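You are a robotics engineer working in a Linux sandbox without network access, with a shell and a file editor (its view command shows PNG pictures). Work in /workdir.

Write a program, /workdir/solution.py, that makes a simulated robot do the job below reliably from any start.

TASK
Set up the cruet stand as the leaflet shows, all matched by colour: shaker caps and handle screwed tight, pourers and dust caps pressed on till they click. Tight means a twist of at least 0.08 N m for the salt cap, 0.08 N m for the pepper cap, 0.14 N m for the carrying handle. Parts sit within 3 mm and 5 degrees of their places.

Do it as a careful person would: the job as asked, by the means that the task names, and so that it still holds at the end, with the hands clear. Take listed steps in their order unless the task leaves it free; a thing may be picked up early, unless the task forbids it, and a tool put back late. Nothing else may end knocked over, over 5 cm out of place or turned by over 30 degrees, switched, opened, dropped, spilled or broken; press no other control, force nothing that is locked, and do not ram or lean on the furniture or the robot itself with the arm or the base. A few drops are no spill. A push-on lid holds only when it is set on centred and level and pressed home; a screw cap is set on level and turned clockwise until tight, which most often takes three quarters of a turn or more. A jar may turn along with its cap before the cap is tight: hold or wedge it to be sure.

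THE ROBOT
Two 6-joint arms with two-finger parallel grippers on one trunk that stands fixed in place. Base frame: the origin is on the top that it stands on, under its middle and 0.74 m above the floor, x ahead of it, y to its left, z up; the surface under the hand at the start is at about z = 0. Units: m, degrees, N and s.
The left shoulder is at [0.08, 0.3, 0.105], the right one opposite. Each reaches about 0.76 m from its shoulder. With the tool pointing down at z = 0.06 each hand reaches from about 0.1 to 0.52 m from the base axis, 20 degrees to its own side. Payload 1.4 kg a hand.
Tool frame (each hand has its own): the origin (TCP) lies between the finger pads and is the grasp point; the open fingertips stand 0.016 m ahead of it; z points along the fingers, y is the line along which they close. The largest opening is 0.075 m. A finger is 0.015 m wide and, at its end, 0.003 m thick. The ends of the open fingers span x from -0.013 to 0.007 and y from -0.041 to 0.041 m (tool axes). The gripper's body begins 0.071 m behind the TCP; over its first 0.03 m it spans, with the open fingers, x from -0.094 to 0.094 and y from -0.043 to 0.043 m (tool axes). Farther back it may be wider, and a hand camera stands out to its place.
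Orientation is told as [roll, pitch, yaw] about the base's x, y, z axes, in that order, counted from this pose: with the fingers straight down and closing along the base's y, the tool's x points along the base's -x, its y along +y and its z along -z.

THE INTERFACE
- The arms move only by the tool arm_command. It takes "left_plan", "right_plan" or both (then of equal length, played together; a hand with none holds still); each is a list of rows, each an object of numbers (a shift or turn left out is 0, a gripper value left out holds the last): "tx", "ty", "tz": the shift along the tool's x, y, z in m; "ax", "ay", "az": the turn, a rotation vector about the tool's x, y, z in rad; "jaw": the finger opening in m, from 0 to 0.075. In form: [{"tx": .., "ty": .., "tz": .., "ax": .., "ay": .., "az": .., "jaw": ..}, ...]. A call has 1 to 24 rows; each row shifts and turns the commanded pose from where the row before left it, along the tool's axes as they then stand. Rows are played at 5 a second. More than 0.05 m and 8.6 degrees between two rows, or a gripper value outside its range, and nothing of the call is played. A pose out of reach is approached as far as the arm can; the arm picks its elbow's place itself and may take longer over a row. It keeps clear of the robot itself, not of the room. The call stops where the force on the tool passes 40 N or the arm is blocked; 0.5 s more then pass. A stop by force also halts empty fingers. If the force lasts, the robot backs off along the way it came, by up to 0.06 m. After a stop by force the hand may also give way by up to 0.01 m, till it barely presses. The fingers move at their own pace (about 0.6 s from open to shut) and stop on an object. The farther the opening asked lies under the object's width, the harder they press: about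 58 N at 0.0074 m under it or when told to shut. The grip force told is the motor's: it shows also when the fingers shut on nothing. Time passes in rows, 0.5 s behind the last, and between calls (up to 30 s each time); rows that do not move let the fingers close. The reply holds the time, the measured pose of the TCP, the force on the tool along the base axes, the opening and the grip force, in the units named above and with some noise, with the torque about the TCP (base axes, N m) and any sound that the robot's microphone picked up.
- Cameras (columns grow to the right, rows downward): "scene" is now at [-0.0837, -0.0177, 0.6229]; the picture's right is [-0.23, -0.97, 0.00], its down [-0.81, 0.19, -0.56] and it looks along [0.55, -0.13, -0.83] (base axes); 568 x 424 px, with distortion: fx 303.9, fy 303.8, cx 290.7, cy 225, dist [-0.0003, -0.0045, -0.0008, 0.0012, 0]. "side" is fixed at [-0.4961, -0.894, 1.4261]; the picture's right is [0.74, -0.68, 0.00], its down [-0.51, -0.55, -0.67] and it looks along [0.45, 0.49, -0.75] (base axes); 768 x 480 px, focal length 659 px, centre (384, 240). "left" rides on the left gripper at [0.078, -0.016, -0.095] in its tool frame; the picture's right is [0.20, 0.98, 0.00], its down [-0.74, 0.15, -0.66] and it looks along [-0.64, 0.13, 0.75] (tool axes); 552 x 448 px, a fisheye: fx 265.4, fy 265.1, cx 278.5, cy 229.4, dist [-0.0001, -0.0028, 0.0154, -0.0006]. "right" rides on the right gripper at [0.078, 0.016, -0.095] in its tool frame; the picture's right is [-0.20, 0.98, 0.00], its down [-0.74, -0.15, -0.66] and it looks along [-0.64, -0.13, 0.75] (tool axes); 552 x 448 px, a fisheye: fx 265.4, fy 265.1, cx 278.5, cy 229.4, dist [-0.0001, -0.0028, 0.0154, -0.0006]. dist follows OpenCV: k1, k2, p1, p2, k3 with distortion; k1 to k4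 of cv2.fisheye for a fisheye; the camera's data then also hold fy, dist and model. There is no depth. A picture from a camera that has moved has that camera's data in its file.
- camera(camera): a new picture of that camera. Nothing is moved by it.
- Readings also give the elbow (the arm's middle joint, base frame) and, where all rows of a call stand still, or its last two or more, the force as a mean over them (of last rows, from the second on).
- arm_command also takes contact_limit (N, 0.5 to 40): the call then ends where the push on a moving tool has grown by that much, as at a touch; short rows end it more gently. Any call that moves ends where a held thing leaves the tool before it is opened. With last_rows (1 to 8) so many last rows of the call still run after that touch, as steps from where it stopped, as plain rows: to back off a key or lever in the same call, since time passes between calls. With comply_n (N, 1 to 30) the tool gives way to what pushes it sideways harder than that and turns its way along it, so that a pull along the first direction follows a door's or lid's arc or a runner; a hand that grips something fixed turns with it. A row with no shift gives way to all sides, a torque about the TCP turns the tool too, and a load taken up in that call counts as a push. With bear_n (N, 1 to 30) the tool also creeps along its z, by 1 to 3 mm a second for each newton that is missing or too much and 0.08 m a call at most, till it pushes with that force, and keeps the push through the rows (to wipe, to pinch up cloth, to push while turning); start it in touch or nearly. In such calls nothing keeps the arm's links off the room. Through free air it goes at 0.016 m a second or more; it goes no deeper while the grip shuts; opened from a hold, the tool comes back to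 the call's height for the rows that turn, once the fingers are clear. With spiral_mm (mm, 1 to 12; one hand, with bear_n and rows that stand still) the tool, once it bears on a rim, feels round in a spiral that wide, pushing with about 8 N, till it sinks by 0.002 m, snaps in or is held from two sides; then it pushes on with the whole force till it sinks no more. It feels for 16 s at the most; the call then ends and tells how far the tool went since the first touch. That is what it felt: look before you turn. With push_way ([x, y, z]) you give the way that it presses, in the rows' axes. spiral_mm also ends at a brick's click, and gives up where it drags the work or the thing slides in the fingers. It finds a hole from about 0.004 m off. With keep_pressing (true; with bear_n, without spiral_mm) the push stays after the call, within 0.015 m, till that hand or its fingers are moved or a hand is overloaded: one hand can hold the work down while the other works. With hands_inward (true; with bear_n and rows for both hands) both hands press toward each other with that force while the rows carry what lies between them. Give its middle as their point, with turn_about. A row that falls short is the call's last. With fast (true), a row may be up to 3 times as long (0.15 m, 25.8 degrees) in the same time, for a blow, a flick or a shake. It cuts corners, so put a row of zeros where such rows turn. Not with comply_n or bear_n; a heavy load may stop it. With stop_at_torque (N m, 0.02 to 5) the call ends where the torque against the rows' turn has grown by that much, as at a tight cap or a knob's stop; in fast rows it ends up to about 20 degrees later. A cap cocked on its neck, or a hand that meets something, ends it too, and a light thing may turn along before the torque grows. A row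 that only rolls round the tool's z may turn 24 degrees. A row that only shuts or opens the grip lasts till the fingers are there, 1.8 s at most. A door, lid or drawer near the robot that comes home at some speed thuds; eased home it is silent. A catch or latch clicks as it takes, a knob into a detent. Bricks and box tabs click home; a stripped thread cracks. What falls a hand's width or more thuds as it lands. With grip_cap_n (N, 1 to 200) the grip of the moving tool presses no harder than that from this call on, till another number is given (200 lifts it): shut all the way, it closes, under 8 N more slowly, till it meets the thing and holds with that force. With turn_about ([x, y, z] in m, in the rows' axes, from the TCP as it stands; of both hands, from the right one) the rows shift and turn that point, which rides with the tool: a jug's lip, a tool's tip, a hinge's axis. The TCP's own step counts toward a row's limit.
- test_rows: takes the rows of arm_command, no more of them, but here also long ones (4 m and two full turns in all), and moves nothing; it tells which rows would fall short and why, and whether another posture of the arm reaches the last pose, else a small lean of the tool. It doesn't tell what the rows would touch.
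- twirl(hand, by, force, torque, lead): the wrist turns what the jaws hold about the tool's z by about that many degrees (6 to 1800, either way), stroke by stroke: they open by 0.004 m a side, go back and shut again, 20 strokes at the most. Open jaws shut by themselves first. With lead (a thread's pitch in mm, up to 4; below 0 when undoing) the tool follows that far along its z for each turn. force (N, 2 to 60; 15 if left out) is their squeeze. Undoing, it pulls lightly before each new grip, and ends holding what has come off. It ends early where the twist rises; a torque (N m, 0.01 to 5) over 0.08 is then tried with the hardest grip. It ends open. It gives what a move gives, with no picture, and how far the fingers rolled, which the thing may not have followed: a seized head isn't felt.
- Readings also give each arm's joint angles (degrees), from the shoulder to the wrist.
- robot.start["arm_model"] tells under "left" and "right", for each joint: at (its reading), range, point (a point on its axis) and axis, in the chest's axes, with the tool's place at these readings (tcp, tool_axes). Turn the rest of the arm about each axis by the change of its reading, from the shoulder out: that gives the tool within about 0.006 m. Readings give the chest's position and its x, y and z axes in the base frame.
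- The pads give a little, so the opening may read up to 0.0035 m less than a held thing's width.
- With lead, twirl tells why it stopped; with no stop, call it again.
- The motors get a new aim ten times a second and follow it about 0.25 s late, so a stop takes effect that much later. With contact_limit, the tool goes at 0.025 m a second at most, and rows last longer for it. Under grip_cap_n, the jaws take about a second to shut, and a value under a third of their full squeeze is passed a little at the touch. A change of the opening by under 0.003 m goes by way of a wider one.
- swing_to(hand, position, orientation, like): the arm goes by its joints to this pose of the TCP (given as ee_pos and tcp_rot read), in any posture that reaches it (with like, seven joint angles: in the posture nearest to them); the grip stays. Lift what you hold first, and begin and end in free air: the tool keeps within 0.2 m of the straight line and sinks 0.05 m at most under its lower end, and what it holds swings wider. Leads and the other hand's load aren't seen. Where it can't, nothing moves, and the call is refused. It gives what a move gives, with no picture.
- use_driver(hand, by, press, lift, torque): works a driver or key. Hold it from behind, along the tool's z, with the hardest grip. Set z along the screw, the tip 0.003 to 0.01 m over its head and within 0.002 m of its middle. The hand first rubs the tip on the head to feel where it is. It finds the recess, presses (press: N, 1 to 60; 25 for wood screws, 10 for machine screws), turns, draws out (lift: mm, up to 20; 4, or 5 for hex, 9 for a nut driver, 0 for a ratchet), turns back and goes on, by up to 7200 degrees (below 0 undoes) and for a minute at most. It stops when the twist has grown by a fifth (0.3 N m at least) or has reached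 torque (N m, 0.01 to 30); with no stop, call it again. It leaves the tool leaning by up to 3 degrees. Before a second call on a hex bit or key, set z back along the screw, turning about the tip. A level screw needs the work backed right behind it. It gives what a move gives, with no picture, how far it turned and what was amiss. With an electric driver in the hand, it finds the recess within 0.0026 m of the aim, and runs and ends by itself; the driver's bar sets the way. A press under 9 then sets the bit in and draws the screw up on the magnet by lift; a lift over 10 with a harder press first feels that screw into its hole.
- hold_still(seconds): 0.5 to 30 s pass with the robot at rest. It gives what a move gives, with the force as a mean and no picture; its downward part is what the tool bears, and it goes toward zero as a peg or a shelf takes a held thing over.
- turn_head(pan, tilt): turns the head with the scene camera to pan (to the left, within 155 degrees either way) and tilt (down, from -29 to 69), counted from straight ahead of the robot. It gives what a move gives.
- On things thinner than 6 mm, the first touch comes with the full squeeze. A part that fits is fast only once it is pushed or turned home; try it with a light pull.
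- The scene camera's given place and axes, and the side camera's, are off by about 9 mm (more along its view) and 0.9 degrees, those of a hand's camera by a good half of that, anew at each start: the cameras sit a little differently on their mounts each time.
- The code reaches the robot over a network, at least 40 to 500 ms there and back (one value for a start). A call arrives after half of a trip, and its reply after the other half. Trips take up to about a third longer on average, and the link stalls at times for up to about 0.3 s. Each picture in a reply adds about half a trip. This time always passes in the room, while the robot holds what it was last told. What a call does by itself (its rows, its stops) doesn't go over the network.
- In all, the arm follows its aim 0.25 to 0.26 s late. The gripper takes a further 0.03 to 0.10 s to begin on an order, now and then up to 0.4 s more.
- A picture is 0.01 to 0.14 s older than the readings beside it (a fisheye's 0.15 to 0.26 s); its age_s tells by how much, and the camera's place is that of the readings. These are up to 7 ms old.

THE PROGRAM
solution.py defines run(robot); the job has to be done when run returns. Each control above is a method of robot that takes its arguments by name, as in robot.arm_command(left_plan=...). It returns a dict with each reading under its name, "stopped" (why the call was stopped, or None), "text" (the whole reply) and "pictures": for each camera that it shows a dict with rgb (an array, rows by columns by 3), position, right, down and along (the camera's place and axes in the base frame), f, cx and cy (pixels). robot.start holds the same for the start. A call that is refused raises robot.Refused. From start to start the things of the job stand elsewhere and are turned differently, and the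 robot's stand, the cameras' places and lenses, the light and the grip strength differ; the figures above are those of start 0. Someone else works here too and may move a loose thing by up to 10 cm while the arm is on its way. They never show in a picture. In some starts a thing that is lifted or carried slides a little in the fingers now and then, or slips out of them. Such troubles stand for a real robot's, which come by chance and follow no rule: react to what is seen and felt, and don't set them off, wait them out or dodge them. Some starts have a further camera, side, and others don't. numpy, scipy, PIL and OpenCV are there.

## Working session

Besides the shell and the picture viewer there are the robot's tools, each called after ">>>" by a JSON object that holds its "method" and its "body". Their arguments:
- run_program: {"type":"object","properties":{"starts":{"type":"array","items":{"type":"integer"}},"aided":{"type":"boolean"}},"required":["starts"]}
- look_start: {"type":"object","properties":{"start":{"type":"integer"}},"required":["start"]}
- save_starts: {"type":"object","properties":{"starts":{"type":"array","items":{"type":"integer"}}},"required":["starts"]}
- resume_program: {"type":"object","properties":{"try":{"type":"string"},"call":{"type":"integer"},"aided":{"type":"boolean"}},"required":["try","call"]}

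Start 0 reads:
time_s: 0.0
left_ee_pos: [0.3979, 0.2928, 0.1133]
left_tcp_rot: [-1.0, 0.5, 0.3]
left_wrist_force: [0.2, -0.4, 0.1]
left_torque: [0.01, 0.0, 0.01]
left_width: 0.0751
left_gripper_force: 0.1
left_joint angles: [0.6, 25.1, 0.0, 76.6, 78.8, 89.0, 0.9]
left_elbow: [0.192, 0.299, 0.3441]
right_ee_pos: [0.3991, -0.2937, 0.1215]
right_tcp_rot: [0.7, 1.0, -0.3]
right_wrist_force: [-0.5, 0.0, -0.2]
right_torque: [0.01, 0.01, -0.04]
right_width: 0.0751
right_gripper_force: 0.1
right_joint angles: [0.6, 25.9, 0.0, 73.6, 81.4, 89.2, 0.9]
right_elbow: [0.196, -0.299, 0.3421]
chest position: [-0.0002, 0.0001, 0.105]
chest axes: [[1.0, 0.0, 0.0], [0.0, 1.0, 0.0], [0.0, 0.0, 1.0]]
head pan, tilt: [-13.1, 55.9]
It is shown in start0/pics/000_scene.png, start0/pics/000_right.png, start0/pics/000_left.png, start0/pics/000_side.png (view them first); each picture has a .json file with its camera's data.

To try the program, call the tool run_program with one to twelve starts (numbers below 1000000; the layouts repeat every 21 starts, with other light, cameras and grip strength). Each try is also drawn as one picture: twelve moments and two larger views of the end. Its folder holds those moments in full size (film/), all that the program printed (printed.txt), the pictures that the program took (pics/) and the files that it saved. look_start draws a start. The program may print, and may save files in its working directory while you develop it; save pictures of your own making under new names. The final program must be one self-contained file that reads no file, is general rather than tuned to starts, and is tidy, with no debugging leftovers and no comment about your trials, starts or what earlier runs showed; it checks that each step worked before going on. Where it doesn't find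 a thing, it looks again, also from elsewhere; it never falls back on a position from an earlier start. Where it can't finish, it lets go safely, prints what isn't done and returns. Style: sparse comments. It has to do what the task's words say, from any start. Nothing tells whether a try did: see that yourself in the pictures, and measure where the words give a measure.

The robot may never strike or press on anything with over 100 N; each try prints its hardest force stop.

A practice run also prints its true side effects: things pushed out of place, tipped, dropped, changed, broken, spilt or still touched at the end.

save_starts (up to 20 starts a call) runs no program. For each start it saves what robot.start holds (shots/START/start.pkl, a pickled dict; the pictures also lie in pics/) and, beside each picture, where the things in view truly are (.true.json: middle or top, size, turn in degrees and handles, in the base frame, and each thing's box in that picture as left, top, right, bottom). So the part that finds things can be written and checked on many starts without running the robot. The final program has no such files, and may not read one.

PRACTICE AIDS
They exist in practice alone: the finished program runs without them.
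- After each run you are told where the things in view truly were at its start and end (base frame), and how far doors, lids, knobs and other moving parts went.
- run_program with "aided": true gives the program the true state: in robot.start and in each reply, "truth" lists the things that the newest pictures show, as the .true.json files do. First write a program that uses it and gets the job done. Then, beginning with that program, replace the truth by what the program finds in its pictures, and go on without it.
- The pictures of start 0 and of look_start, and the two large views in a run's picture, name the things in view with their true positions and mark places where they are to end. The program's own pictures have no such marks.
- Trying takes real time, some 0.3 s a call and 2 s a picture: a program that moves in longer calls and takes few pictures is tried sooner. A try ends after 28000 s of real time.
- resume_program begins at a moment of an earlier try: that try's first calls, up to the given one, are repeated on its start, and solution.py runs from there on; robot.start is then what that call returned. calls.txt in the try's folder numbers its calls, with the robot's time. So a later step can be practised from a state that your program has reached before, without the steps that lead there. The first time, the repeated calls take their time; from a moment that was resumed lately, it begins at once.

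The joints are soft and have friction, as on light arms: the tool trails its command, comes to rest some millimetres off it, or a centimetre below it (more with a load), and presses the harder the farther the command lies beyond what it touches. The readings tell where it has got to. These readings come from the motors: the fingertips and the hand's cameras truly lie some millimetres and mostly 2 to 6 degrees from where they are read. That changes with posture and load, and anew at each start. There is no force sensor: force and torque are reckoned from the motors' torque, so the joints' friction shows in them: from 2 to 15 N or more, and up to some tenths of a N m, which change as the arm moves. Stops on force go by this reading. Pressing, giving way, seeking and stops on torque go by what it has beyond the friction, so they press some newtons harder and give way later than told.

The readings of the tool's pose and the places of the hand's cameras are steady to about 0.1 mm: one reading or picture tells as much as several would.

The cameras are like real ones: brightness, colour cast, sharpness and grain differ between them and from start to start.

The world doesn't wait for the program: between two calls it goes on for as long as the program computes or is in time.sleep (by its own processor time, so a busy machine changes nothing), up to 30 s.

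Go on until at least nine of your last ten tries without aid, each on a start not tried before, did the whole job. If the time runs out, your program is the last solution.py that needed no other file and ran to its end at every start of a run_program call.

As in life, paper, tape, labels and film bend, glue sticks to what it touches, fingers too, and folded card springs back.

```bash
cd /workdir; ls -laR . | head -50; for f in start0/pics/*.json; do echo $f; cat $f; echo; done; nproc; free -g; python3 -c "import cv2, scipy, numpy; print(cv2.__version__, scipy.__version__, numpy.__version__)"
```

```text
.:
total 16
drwxr-xr-x  4 agent agent 4096 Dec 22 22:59 .
drwxr-xr-x 22 root  root  4096 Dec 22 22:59 ..
drwxr-xr-x  2 agent agent 4096 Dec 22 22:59 pics
drwxr-xr-x  3 agent agent 4096 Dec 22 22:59 start0

./pics:
total 8
drwxr-xr-x 2 agent agent 4096 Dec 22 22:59 .
drwxr-xr-x 4 agent agent 4096 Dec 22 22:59 ..

./start0:
total 12
drwxr-xr-x 3 agent agent 4096 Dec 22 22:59 .
drwxr-xr-x 4 agent agent 4096 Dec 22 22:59 ..
drwxr-xr-x 2 agent agent 4096 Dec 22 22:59 pics

./start0/pics:
total 1552
drwxr-xr-x 2 agent agent   4096 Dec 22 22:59 .
drwxr-xr-x 3 agent agent   4096 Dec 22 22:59 ..
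-rw-r--r-- 1 agent agent    276 Jan  1  1970 000_left.json
-rw-r--r-- 1 agent agent 340246 Jan  1  1970 000_left.png
-rw-r--r-- 1 agent agent    278 Jan  1  1970 000_right.json
-rw-r--r-- 1 agent agent 325817 Jan  1  1970 000_right.png
-rw-r--r-- 1 agent agent    279 Jan  1  1970 000_scene.json
-rw-r--r-- 1 agent agent 334612 Jan  1  1970 000_scene.png
-rw-r--r-- 1 agent agent    197 Jan  1  1970 000_side.json
-rw-r--r-- 1 agent agent 554839 Jan  1  1970 000_side.png
start0/pics/000_left.json
{"position": [0.3215, 0.2778, 0.2092], "right": [-0.2079, 0.978, -0.0152], "down": [0.7437, 0.1682, 0.6471], "along": [0.6354, 0.1232, -0.7623], "f": 265.4, "cx": 278.5, "cy": 229.4, "fy": 265.1, "dist": [-0.0001, -0.0028, 0.0154, -0.0006], "model": "fisheye", "age_s": 0.183}
start0/pics/000_right.json
{"position": [0.3223, -0.2784, 0.2178], "right": [0.2088, 0.9779, 0.0087], "down": [0.7484, -0.1655, 0.6422], "along": [0.6295, -0.1276, -0.7664], "f": 265.4, "cx": 278.5, "cy": 229.4, "fy": 265.1, "dist": [-0.0001, -0.0028, 0.0154, -0.0006], "model": "fisheye", "age_s": 0.185}
start0/pics/000_scene.json
{"position": [-0.0837, -0.0177, 0.6229], "right": [-0.227, -0.9739, 0.0], "down": [-0.8067, 0.188, -0.5602], "along": [0.5456, -0.1272, -0.8283], "f": 303.9, "cx": 290.7, "cy": 225.0, "fy": 303.8, "dist": [-0.0003, -0.0045, -0.0008, 0.0012, 0], "model": "radial", "age_s": 0.023}
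start0/pics/000_side.json
{"position": [-0.4961, -0.894, 1.4261], "right": [0.7352, -0.6778, 0.0], "down": [-0.505, -0.5478, -0.667], "along": [0.4521, 0.4904, -0.7451], "f": 659.4, "cx": 384.0, "cy": 240.0, "age_s": 0.096}
2
               total        used        free      shared  buff/cache   available
Mem:               3           0           3           0           0           3
Swap:              0           0           0
4.12.0 1.16.1 2.3.5
```

View /workdir/start0/pics/000_scene.png

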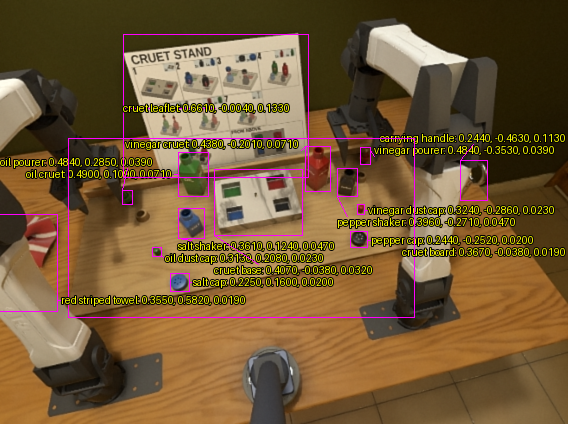

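View /workdir/start0/pics/000_right.png

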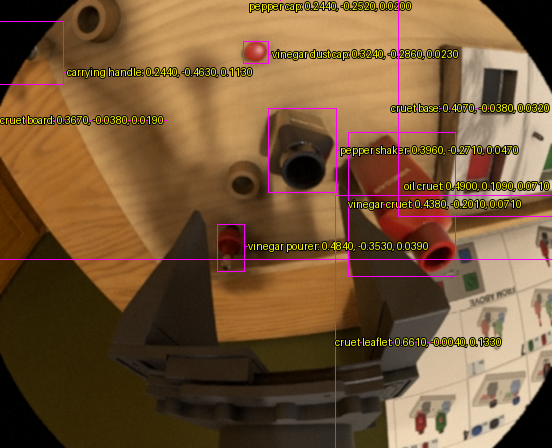

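View /workdir/start0/pics/000_left.png

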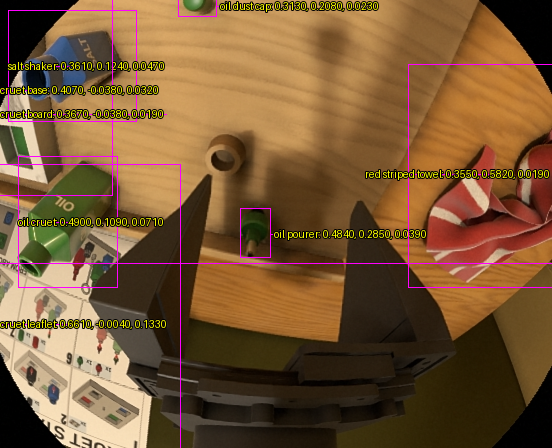

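View /workdir/start0/pics/000_side.png

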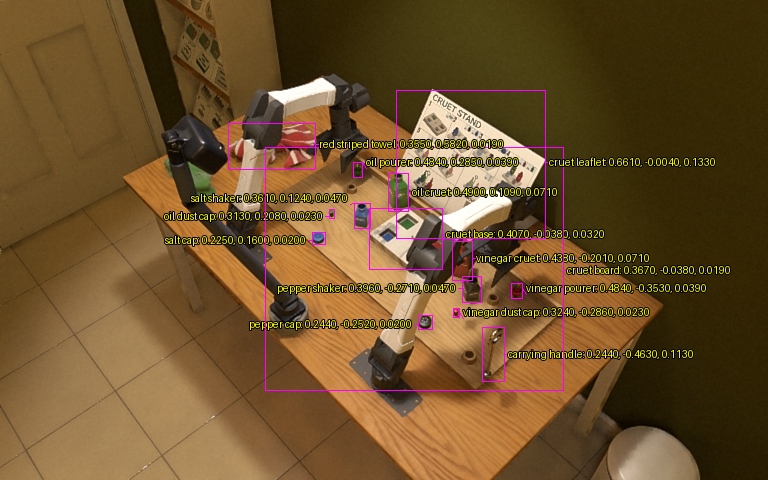

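>>> {"method": "save_starts", "body": {"starts": [0,1,2,3,4,5,6,7,8,9,10,11,12,13,14,15,16,17,18,19]}}

```text
shots/0: start.pkl, pics/000_scene.true.json, pics/000_right.true.json, pics/000_left.true.json, pics/000_side.true.json
shots/1: start.pkl, pics/000_scene.true.json, pics/000_right.true.json, pics/000_left.true.json, pics/000_side.true.json
shots/2: start.pkl, pics/000_scene.true.json, pics/000_right.true.json, pics/000_left.true.json, pics/000_side.true.json
shots/3: start.pkl, pics/000_scene.true.json, pics/000_right.true.json, pics/000_left.true.json, pics/000_side.true.json
shots/4: start.pkl, pics/000_scene.true.json, pics/000_right.true.json, pics/000_left.true.json, pics/000_side.true.json
shots/5: start.pkl, pics/000_scene.true.json, pics/000_right.true.json, pics/000_left.true.json, pics/000_side.true.json
shots/6: start.pkl, pics/000_scene.true.json, pics/000_right.true.json, pics/000_left.true.json, pics/000_side.true.json
shots/7: start.pkl, pics/000_scene.true.json, pics/000_right.true.json, pics/000_left.true.json, pics/000_side.true.json
shots/8: start.pkl, pics/000_scene.true.json, pics/000_right.true.json, pics/000_left.true.json, pics/000_side.true.json
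shots/9: start.pkl, pics/000_scene.true.json, pics/000_right.true.json, pics/000_left.true.json, pics/000_side.true.json
shots/10: start.pkl, pics/000_scene.true.json, pics/000_right.true.json, pics/000_left.true.json, pics/000_side.true.json
shots/11: start.pkl, pics/000_scene.true.json, pics/000_right.true.json, pics/000_left.true.json, pics/000_side.true.json
shots/12: start.pkl, pics/000_scene.true.json, pics/000_right.true.json, pics/000_left.true.json, pics/000_side.true.json
shots/13: start.pkl, pics/000_scene.true.json, pics/000_right.true.json, pics/000_left.true.json, pics/000_side.true.json
shots/14: start.pkl, pics/000_scene.true.json, pics/000_right.true.json, pics/000_left.true.json, pics/000_side.true.json
shots/15: start.pkl, pics/000_scene.true.json, pics/000_right.true.json, pics/000_left.true.json, pics/000_side.true.json
shots/16: start.pkl, pics/000_scene.true.json, pics/000_right.true.json, pics/000_left.true.json, pics/000_side.true.json
shots/17: start.pkl, pics/000_scene.true.json, pics/000_right.true.json, pics/000_left.true.json, pics/000_side.true.json
shots/18: start.pkl, pics/000_scene.true.json, pics/000_right.true.json, pics/000_left.true.json, pics/000_side.true.json
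shots/19: start.pkl, pics/000_scene.true.json, pics/000_right.true.json, pics/000_left.true.json, pics/000_side.true.json
```

```bash
cd /workdir; ls shots/0 shots/0/pics; cat shots/0/pics/000_scene.true.json; echo; python3 -c "
import pickle
s=pickle.load(open('shots/0/start.pkl','rb'))
for k,v in s.items():
    if k=='pictures':
        for c,p in v.items(): print(c,{a:(b if a!='rgb' else b.shape) for a,b in p.items()})
    else: print(k,':',v)
"
```

```text
shots/0:
pics
start.pkl

shots/0/pics:
000_left.json
000_left.png
000_left.true.json
000_right.json
000_right.png
000_right.true.json
000_scene.json
000_scene.png
000_scene.true.json
000_side.json
000_side.png
000_side.true.json
{"time_s": 0.0, "things": [{"name": "oil cruet", "centre": [0.49, 0.109, 0.071], "size": [0.046, 0.046, 0.118], "yaw": 72.0, "tilt": 0, "foot_top_z": [0.012, 0.13], "box": [178, 152, 208, 196]}, {"name": "vinegar cruet", "centre": [0.438, -0.201, 0.071], "size": [0.046, 0.046, 0.118], "yaw": 30.0, "tilt": 0, "foot_top_z": [0.012, 0.13], "box": [305, 146, 330, 191]}, {"name": "salt shaker", "centre": [0.361, 0.124, 0.047], "size": [0.038, 0.038, 0.07], "yaw": -57.0, "tilt": 0, "foot_top_z": [0.012, 0.082], "box": [178, 208, 204, 238]}, {"name": "pepper shaker", "centre": [0.396, -0.271, 0.047], "size": [0.038, 0.038, 0.07], "yaw": 63.0, "tilt": 0, "foot_top_z": [0.012, 0.082], "box": [337, 168, 357, 196]}, {"name": "oil pourer", "centre": [0.484, 0.285, 0.039], "size": [0.026, 0.026, 0.054], "yaw": -79.0, "tilt": 0, "foot_top_z": [0.012, 0.066], "box": [122, 190, 132, 204]}, {"name": "oil dust cap", "centre": [0.313, 0.208, 0.023], "size": [0.015, 0.015, 0.021], "yaw": 167.0, "tilt": 0, "foot_top_z": [0.012, 0.033], "box": [152, 247, 161, 256]}, {"name": "vinegar pourer", "centre": [0.484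, -0.353, 0.039], "size": [0.026, 0.026, 0.054], "yaw": -62.0, "tilt": 0, "foot_top_z": [0.012, 0.066], "box": [360, 147, 370, 164]}, {"name": "vinegar dust cap", "centre": [0.324, -0.286, 0.023], "size": [0.015, 0.015, 0.021], "yaw": 16.0, "tilt": 0, "foot_top_z": [0.012, 0.033], "box": [357, 204, 364, 214]}, {"name": "salt cap", "centre": [0.225, 0.16, 0.02], "size": [0.035, 0.035, 0.016], "yaw": -128.0, "tilt": 0, "foot_top_z": [0.012, 0.028], "box": [170, 273, 189, 291]}, {"name": "pepper cap", "centre": [0.244, -0.252, 0.02], "size": [0.035, 0.035, 0.016], "yaw": -33.0, "tilt": 0, "foot_top_z": [0.012, 0.028], "box": [350, 231, 367, 247]}, {"name": "carrying handle", "centre": [0.244, -0.463, 0.113], "size": [0.052, 0.02, 0.202], "yaw": -2.0, "tilt": 0, "foot_top_z": [0.012, 0.214], "box": [460, 160, 487, 200]}, {"name": "cruet base", "centre": [0.407, -0.038, 0.032], "size": [0.2, 0.15, 0.04], "yaw": -90.0, "tilt": 0, "foot_top_z": [0.012, 0.052], "box": [214, 169, 302, 235]}, {"name": "cruet board", "centre": [0.367, -0.038, 0.019], "size": [0.86, 0.33, 0.038], "yaw": -90.0, "tilt": 0, "foot_top_z": [0.0, 0.038], "box": [68, 138, 414, 317]}, {"name": "red striped towel", "centre": [0.355, 0.582, 0.019], "corners": [[0.463, 0.466, 0.024], [0.528, 0.622, 0.002], [0.28, 0.683, 0.001], [0.264, 0.549, 0.001]], "top_z": 0.068, "own_corners": [[0.329, 0.669, 0.013], [0.264, 0.549, 0.001], [0.342, 0.473, 0.002], [0.528, 0.622, 0.002]], "lies_open": 0.31, "box": [-15, 214, 57, 311]}, {"name": "cruet leaflet", "centre": [0.661, -0.004, 0.133], "size": [0.42, 0.193, 0.265], "yaw": -91.0, "tilt": 0, "foot_top_z": [0.0, 0.265], "box": [123, 34, 308, 177]}]}
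stopped : None
text : time_s: 0.0
left_ee_pos: [0.3979, 0.2928, 0.1133]
left_tcp_rot: [-1.0, 0.5, 0.3]
left_wrist_force: [0.2, -0.4, 0.1]
left_torque: [0.01, 0.0, 0.01]
left_width: 0.0751
left_gripper_force: 0.1
left_joint angles: [0.6, 25.1, 0.0, 76.6, 78.8, 89.0, 0.9]
left_elbow: [0.192, 0.299, 0.3441]
right_ee_pos: [0.3991, -0.2937, 0.1215]
right_tcp_rot: [0.7, 1.0, -0.3]
right_wrist_force: [-0.5, 0.0, -0.2]
right_torque: [0.01, 0.01, -0.04]
right_width: 0.0751
right_gripper_force: 0.1
right_joint angles: [0.6, 25.9, 0.0, 73.6, 81.4, 89.2, 0.9]
right_elbow: [0.196, -0.299, 0.3421]
chest position: [-0.0002, 0.0001, 0.105]
chest axes: [[1.0, 0.0, 0.0], [0.0, 1.0, 0.0], [0.0, 0.0, 1.0]]
head pan, tilt: [-13.1, 55.9]
time_s : 0.0
left_ee_pos : [0.3979, 0.2928, 0.1133]
left_tcp_rot : [-1.0, 0.5, 0.3]
left_wrist_force : [0.2, -0.4, 0.1]
left_torque : [0.01, 0.0, 0.01]
left_width : 0.0751
left_gripper_force : 0.1
left_joint angles : [0.6, 25.1, 0.0, 76.6, 78.8, 89.0, 0.9]
left_elbow : [0.192, 0.299, 0.3441]
right_ee_pos : [0.3991, -0.2937, 0.1215]
right_tcp_rot : [0.7, 1.0, -0.3]
right_wrist_force : [-0.5, 0.0, -0.2]
right_torque : [0.01, 0.01, -0.04]
right_width : 0.0751
right_gripper_force : 0.1
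right_joint angles : [0.6, 25.9, 0.0, 73.6, 81.4, 89.2, 0.9]
right_elbow : [0.196, -0.299, 0.3421]
chest position : [-0.0002, 0.0001, 0.105]
chest axes : [[1.0, 0.0, 0.0], [0.0, 1.0, 0.0], [0.0, 0.0, 1.0]]
head pan, tilt : [-13.1, 55.9]
scene {'position': array([-0.0837, -0.0177,  0.6229]), 'right': array([-0.227 , -0.9739,  0.    ]), 'down': array([-0.8067,  0.188 , -0.5602]), 'along': array([ 0.5456, -0.1272, -0.8283]), 'f': 303.9, 'cx': 290.7, 'cy': 225.0, 'fy': 303.8, 'dist': array([-0.0003, -0.0045, -0.0008,  0.0012,  0.    ]), 'model': 'radial', 'age_s': 0.023, 'rgb': (424, 568, 3)}
right {'position': array([ 0.3223, -0.2784,  0.2178]), 'right': array([0.2088, 0.9779, 0.0087]), 'down': array([ 0.7484, -0.1655,  0.6422]), 'along': array([ 0.6295, -0.1276, -0.7664]), 'f': 265.4, 'cx': 278.5, 'cy': 229.4, 'fy': 265.1, 'dist': array([-0.0001, -0.0028,  0.0154, -0.0006]), 'model': 'fisheye', 'age_s': 0.185, 'rgb': (448, 552, 3)}
left {'position': array([0.3215, 0.2778, 0.2092]), 'right': array([-0.2079,  0.978 , -0.0152]), 'down': array([0.7437, 0.1682, 0.6471]), 'along': array([ 0.6354,  0.1232, -0.7623]), 'f': 265.4, 'cx': 278.5, 'cy': 229.4, 'fy': 265.1, 'dist': array([-0.0001, -0.0028,  0.0154, -0.0006]), 'model': 'fisheye', 'age_s': 0.183, 'rgb': (448, 552, 3)}
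side {'position': array([-0.4961, -0.894 ,  1.4261]), 'right': array([ 0.7352, -0.6778,  0.    ]), 'down': array([-0.505 , -0.5478, -0.667 ]), 'along': array([ 0.4521,  0.4904, -0.7451]), 'f': 659.4, 'cx': 384.0, 'cy': 240.0, 'age_s': 0.096, 'rgb': (480, 768, 3)}
arm_model : {'left': {'at': [0.63, 25.12, 0.0, 76.61, 78.78, 89.02, 0.89], 'range': [[-148.0, 173.0], [-88.0, 118.0], [0.0, 0.0], [2.0, 175.0], [-88.0, 88.0], [2.0, 178.0], [-118.0, 118.0]], 'point': [[0.06, 0.3, -0.0409], [0.08, 0.2998, 0.0], [0.08, 0.2998, 0.0], [0.1921, 0.2985, 0.2391], [0.4441, 0.2958, 0.248], [0.483, 0.2954, 0.1736], [0.4432, 0.2952, 0.1387]], 'axis': [[0.0, 0.0, -1.0], [0.011, 0.9999, 0.0], [0.0, 0.0, 0.0], [0.011, 0.9999, 0.0], [0.011, 0.9999, 0.0], [0.9999, -0.011, -0.009], [0.0092, 0.0171, 0.9998]], 'slides': [False, False, False, False, False, False, False], 'tcp': [0.398, 0.2928, 0.0081], 'tool_axes': [[-0.9999, -0.0047, 0.0092], [-0.0048, 0.9998, -0.017], [-0.0092, -0.0171, -0.9998]]}, 'right': {'at': [0.56, 25.95, 0.0, 73.6, 81.42, 89.24, 0.89], 'range': [[-148.0, 173.0], [-88.0, 118.0], [0.0, 0.0], [2.0, 175.0], [-88.0, 88.0], [2.0, 178.0], [-118.0, 118.0]], 'point': [[0.06, -0.3, -0.0409], [0.08, -0.2998, 0.0], [0.08, -0.2998, 0.0], [0.1955, -0.2987, 0.2374], [0.4471, -0.2962, 0.256], [0.4853, -0.2959, 0.1813], [0.4452, -0.2958, 0.1467]], 'axis': [[0.0, 0.0, 1.0], [-0.0097, 1.0, 0.0], [0.0, 0.0, 0.0], [-0.0097, 1.0, 0.0], [-0.0097, 1.0, 0.0], [-0.9998, -0.0097, 0.017], [-0.0171, 0.013, -0.9998]], 'slides': [False, False, False, False, False, False, False], 'tcp': [0.399, -0.2938, 0.0165], 'tool_axes': [[-0.9998, 0.0058, 0.0172], [0.006, 0.9999, 0.0129], [-0.0171, 0.013, -0.9998]]}}
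```

>>> {"method": "save_starts", "body": {"starts": [20,21,22,23,24,25,26,27,28,29,30,31,32,33,34,35,36,37,38,39]}}

```text
shots/20: start.pkl, pics/000_scene.true.json, pics/000_right.true.json, pics/000_left.true.json, pics/000_side.true.json
shots/21: start.pkl, pics/000_scene.true.json, pics/000_right.true.json, pics/000_left.true.json, pics/000_side.true.json
shots/22: start.pkl, pics/000_scene.true.json, pics/000_right.true.json, pics/000_left.true.json, pics/000_side.true.json
shots/23: start.pkl, pics/000_scene.true.json, pics/000_right.true.json, pics/000_left.true.json, pics/000_side.true.json
shots/24: start.pkl, pics/000_scene.true.json, pics/000_right.true.json, pics/000_left.true.json, pics/000_side.true.json
shots/25: start.pkl, pics/000_scene.true.json, pics/000_right.true.json, pics/000_left.true.json, pics/000_side.true.json
shots/26: start.pkl, pics/000_scene.true.json, pics/000_right.true.json, pics/000_left.true.json, pics/000_side.true.json
shots/27: start.pkl, pics/000_scene.true.json, pics/000_right.true.json, pics/000_left.true.json, pics/000_side.true.json
shots/28: start.pkl, pics/000_scene.true.json, pics/000_right.true.json, pics/000_left.true.json, pics/000_side.true.json
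shots/29: start.pkl, pics/000_scene.true.json, pics/000_right.true.json, pics/000_left.true.json, pics/000_side.true.json
shots/30: start.pkl, pics/000_scene.true.json, pics/000_right.true.json, pics/000_left.true.json, pics/000_side.true.json
shots/31: start.pkl, pics/000_scene.true.json, pics/000_right.true.json, pics/000_left.true.json, pics/000_side.true.json
shots/32: start.pkl, pics/000_scene.true.json, pics/000_right.true.json, pics/000_left.true.json, pics/000_side.true.json
shots/33: start.pkl, pics/000_scene.true.json, pics/000_right.true.json, pics/000_left.true.json, pics/000_side.true.json
shots/34: start.pkl, pics/000_scene.true.json, pics/000_right.true.json, pics/000_left.true.json, pics/000_side.true.json
shots/35: start.pkl, pics/000_scene.true.json, pics/000_right.true.json, pics/000_left.true.json, pics/000_side.true.json
shots/36: start.pkl, pics/000_scene.true.json, pics/000_right.true.json, pics/000_left.true.json, pics/000_side.true.json
shots/37: start.pkl, pics/000_scene.true.json, pics/000_right.true.json, pics/000_left.true.json, pics/000_side.true.json
shots/38: start.pkl, pics/000_scene.true.json, pics/000_right.true.json, pics/000_left.true.json, pics/000_side.true.json
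shots/39: start.pkl, pics/000_scene.true.json, pics/000_right.true.json, pics/000_left.true.json, pics/000_side.true.json
```

```bash
cd /workdir; mkdir -p tools out; cat > tools/a1.py <<'E'
import pickle,json,glob,numpy as np,cv2
names=None
for s in range(40):
    T={}
    for f in glob.glob(f'shots/{s}/pics/*.true.json'):
        for t in json.load(open(f))['things']: T[t['name']]=t
    st=pickle.load(open(f'shots/{s}/start.pkl','rb'))
    print(s,list(st['pictures']),st['head pan, tilt'], st['pictures']['scene']['rgb'].shape, st['pictures']['scene']['f'], st['pictures']['left']['rgb'].shape,st['pictures']['left']['f'],st['pictures']['left']['model'])
    if s<22:
      for n,t in T.items():
        print('    ',n,t['centre'],t.get('size'),t.get('yaw'))
E
python3 tools/a1.py > out/a1.txt; grep -v '^  ' out/a1.txt; head -70 out/a1.txt
```

```text
0 ['scene', 'right', 'left', 'side'] [-13.1, 55.9] (424, 568, 3) 303.9 (448, 552, 3) 265.4 fisheye
1 ['scene', 'right', 'left', 'side'] [-6.8, 62.6] (424, 568, 3) 241.0 (448, 552, 3) 265.4 fisheye
2 ['scene', 'right', 'left', 'side'] [-18.1, 55.2] (424, 568, 3) 238.1 (448, 552, 3) 265.4 fisheye
3 ['scene', 'right', 'left', 'side'] [-18.9, 46.7] (424, 568, 3) 291.8 (448, 552, 3) 265.4 fisheye
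4 ['scene', 'right', 'left', 'side'] [-23.7, 58.1] (424, 568, 3) 284.5 (448, 552, 3) 265.4 fisheye
5 ['scene', 'right', 'left', 'side'] [-15.8, 57.6] (424, 568, 3) 264.7 (448, 552, 3) 265.4 fisheye
6 ['scene', 'right', 'left', 'side'] [-15.6, 56.2] (424, 568, 3) 279.5 (448, 552, 3) 265.4 fisheye
7 ['scene', 'right', 'left', 'side'] [-14.0, 55.6] (424, 568, 3) 239.8 (448, 552, 3) 265.4 fisheye
8 ['scene', 'right', 'left', 'side'] [-14.7, 54.8] (424, 568, 3) 263.5 (448, 552, 3) 265.4 fisheye
9 ['scene', 'right', 'left', 'side'] [-9.6, 51.3] (424, 568, 3) 293.7 (448, 552, 3) 265.4 fisheye
10 ['scene', 'right', 'left', 'side'] [-6.1, 56.7] (424, 568, 3) 271.6 (448, 552, 3) 265.4 fisheye
11 ['scene', 'right', 'left', 'side'] [-19.1, 60.6] (424, 568, 3) 276.9 (448, 552, 3) 265.4 fisheye
12 ['scene', 'right', 'left', 'side'] [-20.1, 60.7] (424, 568, 3) 262.7 (448, 552, 3) 265.4 fisheye
13 ['scene', 'right', 'left', 'side'] [-8.5, 63.5] (424, 568, 3) 237.9 (448, 552, 3) 265.4 fisheye
14 ['scene', 'right', 'left', 'side'] [-4.4, 59.9] (424, 568, 3) 242.6 (448, 552, 3) 265.4 fisheye
15 ['scene', 'right', 'left', 'side'] [-19.8, 44.8] (424, 568, 3) 270.7 (448, 552, 3) 265.4 fisheye
16 ['scene', 'right', 'left', 'side'] [-5.9, 58.4] (424, 568, 3) 248.9 (448, 552, 3) 265.4 fisheye
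17 ['scene', 'right', 'left', 'side'] [2.2, 56.2] (424, 568, 3) 282.2 (448, 552, 3) 265.4 fisheye
18 ['scene', 'right', 'left', 'side'] [-7.7, 56.5] (424, 568, 3) 305.7 (448, 552, 3) 265.4 fisheye
19 ['scene', 'right', 'left', 'side'] [-7.1, 48.2] (424, 568, 3) 288.9 (448, 552, 3) 265.4 fisheye
20 ['scene', 'right', 'left', 'side'] [-10.1, 62.1] (424, 568, 3) 253.9 (448, 552, 3) 265.4 fisheye
21 ['scene', 'right', 'left', 'side'] [-9.6, 50.8] (424, 568, 3) 253.7 (448, 552, 3) 265.4 fisheye
22 ['scene', 'right', 'left', 'side'] [-6.0, 52.1] (424, 568, 3) 280.1 (448, 552, 3) 265.4 fisheye
23 ['scene', 'right', 'left', 'side'] [-12.9, 58.1] (424, 568, 3) 288.4 (448, 552, 3) 265.4 fisheye
24 ['scene', 'right', 'left', 'side'] [-13.8, 47.4] (424, 568, 3) 291.3 (448, 552, 3) 265.4 fisheye
25 ['scene', 'right', 'left', 'side'] [-16.9, 56.4] (424, 568, 3) 311.9 (448, 552, 3) 265.4 fisheye
26 ['scene', 'right', 'left', 'side'] [-15.7, 57.5] (424, 568, 3) 287.8 (448, 552, 3) 265.4 fisheye
27 ['scene', 'right', 'left', 'side'] [-17.1, 58.0] (424, 568, 3) 258.4 (448, 552, 3) 265.4 fisheye
28 ['scene', 'right', 'left', 'side'] [-10.0, 60.4] (424, 568, 3) 270.3 (448, 552, 3) 265.4 fisheye
29 ['scene', 'right', 'left', 'side'] [-18.5, 55.1] (424, 568, 3) 303.5 (448, 552, 3) 265.4 fisheye
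30 ['scene', 'right', 'left', 'side'] [-11.9, 55.6] (424, 568, 3) 248.5 (448, 552, 3) 265.4 fisheye
31 ['scene', 'right', 'left', 'side'] [-4.1, 46.5] (424, 568, 3) 246.6 (448, 552, 3) 265.4 fisheye
32 ['scene', 'right', 'left', 'side'] [-14.5, 61.9] (424, 568, 3) 285.9 (448, 552, 3) 265.4 fisheye
33 ['scene', 'right', 'left', 'side'] [-14.3, 59.3] (424, 568, 3) 291.0 (448, 552, 3) 265.4 fisheye
34 ['scene', 'right', 'left', 'side'] [-13.5, 56.9] (424, 568, 3) 248.7 (448, 552, 3) 265.4 fisheye
35 ['scene', 'right', 'left', 'side'] [-5.9, 62.8] (424, 568, 3) 245.6 (448, 552, 3) 265.4 fisheye
36 ['scene', 'right', 'left', 'side'] [-21.3, 61.2] (424, 568, 3) 264.2 (448, 552, 3) 265.4 fisheye
37 ['scene', 'right', 'left', 'side'] [-8.8, 56.5] (424, 568, 3) 310.3 (448, 552, 3) 265.4 fisheye
38 ['scene', 'right', 'left', 'side'] [8.3, 56.8] (424, 568, 3) 303.0 (448, 552, 3) 265.4 fisheye
39 ['scene', 'right', 'left', 'side'] [-7.3, 55.0] (424, 568, 3) 236.8 (448, 552, 3) 265.4 fisheye
0 ['scene', 'right', 'left', 'side'] [-13.1, 55.9] (424, 568, 3) 303.9 (448, 552, 3) 265.4 fisheye
     oil cruet [0.49, 0.109, 0.071] [0.046, 0.046, 0.118] 72.0
     vinegar cruet [0.438, -0.201, 0.071] [0.046, 0.046, 0.118] 30.0
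     salt shaker [0.361, 0.124, 0.047] [0.038, 0.038, 0.07] -57.0
     pepper shaker [0.396, -0.271, 0.047] [0.038, 0.038, 0.07] 63.0
     oil pourer [0.484, 0.285, 0.039] [0.026, 0.026, 0.054] -79.0
     oil dust cap [0.313, 0.208, 0.023] [0.015, 0.015, 0.021] 167.0
     vinegar pourer [0.484, -0.353, 0.039] [0.026, 0.026, 0.054] -62.0
     vinegar dust cap [0.324, -0.286, 0.023] [0.015, 0.015, 0.021] 16.0
     salt cap [0.225, 0.16, 0.02] [0.035, 0.035, 0.016] -128.0
     pepper cap [0.244, -0.252, 0.02] [0.035, 0.035, 0.016] -33.0
     carrying handle [0.244, -0.463, 0.113] [0.052, 0.02, 0.202] -2.0
     cruet base [0.407, -0.038, 0.032] [0.2, 0.15, 0.04] -90.0
     cruet board [0.367, -0.038, 0.019] [0.86, 0.33, 0.038] -90.0
     red striped towel [0.355, 0.582, 0.019] None None
     cruet leaflet [0.661, -0.004, 0.133] [0.42, 0.193, 0.265] -91.0
1 ['scene', 'right', 'left', 'side'] [-6.8, 62.6] (424, 568, 3) 241.0 (448, 552, 3) 265.4 fisheye
     oil cruet [0.483, 0.202, 0.071] [0.046, 0.046, 0.118] 119.0
     vinegar cruet [0.406, -0.176, 0.071] [0.046, 0.046, 0.118] -86.0
     salt shaker [0.387, 0.241, 0.047] [0.038, 0.038, 0.07] -164.0
     pepper shaker [0.343, -0.202, 0.047] [0.038, 0.038, 0.07] -177.0
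     oil pourer [0.473, 0.316, 0.039] [0.026, 0.026, 0.054] 88.0
     oil dust cap [0.292, 0.317, 0.023] [0.015, 0.015, 0.021] -115.0
     vinegar pourer [0.468, -0.302, 0.039] [0.026, 0.026, 0.054] -3.0
     vinegar dust cap [0.294, -0.295, 0.023] [0.015, 0.015, 0.021] 83.0
     salt cap [0.243, 0.221, 0.02] [0.035, 0.035, 0.016] 9.0
     pepper cap [0.262, -0.227, 0.02] [0.035, 0.035, 0.016] 23.0
     carrying handle [0.25, -0.378, 0.113] [0.052, 0.02, 0.202] -55.0
     cruet base [0.407, 0.012, 0.032] [0.2, 0.15, 0.04] -90.0
     cruet board [0.367, 0.012, 0.019] [0.86, 0.33, 0.038] -90.0
     cruet leaflet [0.653, 0.06, 0.133] [0.42, 0.193, 0.265] -88.0
     red striped towel [0.355, 0.632, 0.019] None None
2 ['scene', 'right', 'left', 'side'] [-18.1, 55.2] (424, 568, 3) 238.1 (448, 552, 3) 265.4 fisheye
     oil cruet [0.419, 0.158, 0.071] [0.046, 0.046, 0.118] -109.0
     vinegar cruet [0.392, -0.205, 0.071] [0.046, 0.046, 0.118] -124.0
     salt shaker [0.305, 0.187, 0.047] [0.038, 0.038, 0.07] -86.0
     pepper shaker [0.302, -0.204, 0.047] [0.038, 0.038, 0.07] 169.0
     oil pourer [0.407, 0.303, 0.039] [0.026, 0.026, 0.054] 52.0
     oil dust cap [0.242, 0.257, 0.023] [0.015, 0.015, 0.021] 115.0
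     vinegar pourer [0.344, -0.27, 0.039] [0.026, 0.026, 0.054] -25.0
     vinegar dust cap [0.266, -0.359, 0.023] [0.015, 0.015, 0.021] 33.0
     salt cap [0.177, 0.091, 0.02] [0.035, 0.035, 0.016] -176.0
     pepper cap [0.124, -0.174, 0.008] [0.035, 0.035, 0.016] 162.0
     carrying handle [0.183, -0.59, 0.006] [0.052, 0.02, 0.202] -180.0
     cruet base [0.357, -0.038, 0.032] [0.2, 0.15, 0.04] -90.0
     cruet board [0.317, -0.038, 0.019] [0.86, 0.33, 0.038] -90.0
     red striped towel [0.305, 0.582, 0.019] None None
     cruet leaflet [0.607, -0.038, 0.133] [0.42, 0.193, 0.265] -90.0
3 ['scene', 'right', 'left', 'side'] [-18.9, 46.7] (424, 568, 3) 291.8 (448, 552, 3) 265.4 fisheye
     oil cruet [0.481, 0.122, 0.071] [0.046, 0.046, 0.118] -76.0
     vinegar cruet [0.419, -0.238, 0.071] [0.046, 0.046, 0.118] -115.0
     salt shaker [0.353, 0.141, 0.047] [0.038, 0.038, 0.07] -26.0
     pepper shaker [0.35, -0.27, 0.047] [0.038, 0.038, 0.07] -177.0
     oil pourer [0.417, 0.248, 0.039] [0.026, 0.026, 0.054] -175.0
     oil dust cap [0.332, 0.23, 0.023] [0.015, 0.015, 0.021] 15.0
     vinegar pourer [0.427, -0.373, 0.041] [0.026, 0.026, 0.054] -90.0
     vinegar dust cap [0.29, -0.359, 0.023] [0.015, 0.015, 0.021] -111.0
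     salt cap [0.272, 0.05, 0.02] [0.035, 0.035, 0.016] -170.0
     pepper cap [0.171, -0.212, 0.008] [0.035, 0.035, 0.016] 12.0
     carrying handle [0.205, -0.44, 0.113] [0.052, 0.02, 0.202] -153.0
     cruet base [0.407, -0.088, 0.032] [0.2, 0.15, 0.04] -90.0
     cruet board [0.367, -0.088, 0.019] [0.86, 0.33, 0.038] -90.0
     red striped towel [0.355, 0.532, 0.019] None None
     cruet leaflet [0.659, -0.172, 0.133] [0.42, 0.193, 0.265] -90.0
     green napkin [0.099, 0.583, 0.02] None None
4 ['scene', 'right', 'left', 'side'] [-23.7, 58.1] (424, 568, 3) 284.5 (448, 552, 3) 265.4 fisheye
     oil cruet [0.402, 0.105, 0.071] [0.046, 0.046, 0.118] -67.0
     vinegar cruet [0.399, -0.196, 0.071] [0.046, 0.046, 0.118] 78.0
     salt shaker [0.273, 0.096, 0.047] [0.038, 0.038, 0.07] 6.0
     pepper shaker [0.311, -0.296, 0.047] [0.038, 0.038, 0.07] 106.0
```

```bash
cd /workdir; cat > tools/m.py <<'E'
import pickle,sys,numpy as np,cv2
ims=[]
for s in map(int,sys.argv[2:]):
    st=pickle.load(open(f'shots/{s}/start.pkl','rb'))
    im=cv2.resize(st['pictures'][sys.argv[1]]['rgb'][:,:,::-1],(568,424)).copy()
    cv2.putText(im,str(s),(5,25),0,0.9,(255,255,255),2)
    ims.append(im)
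while len(ims)%3: ims.append(ims[0]*0)
cv2.imwrite('out/m.png',np.vstack([np.hstack(ims[i:i+3]) for i in range(0,len(ims),3)]))
E
python3 tools/m.py scene 0 1 2 3 4 5 6 7 8
```

```text
(no output)
```

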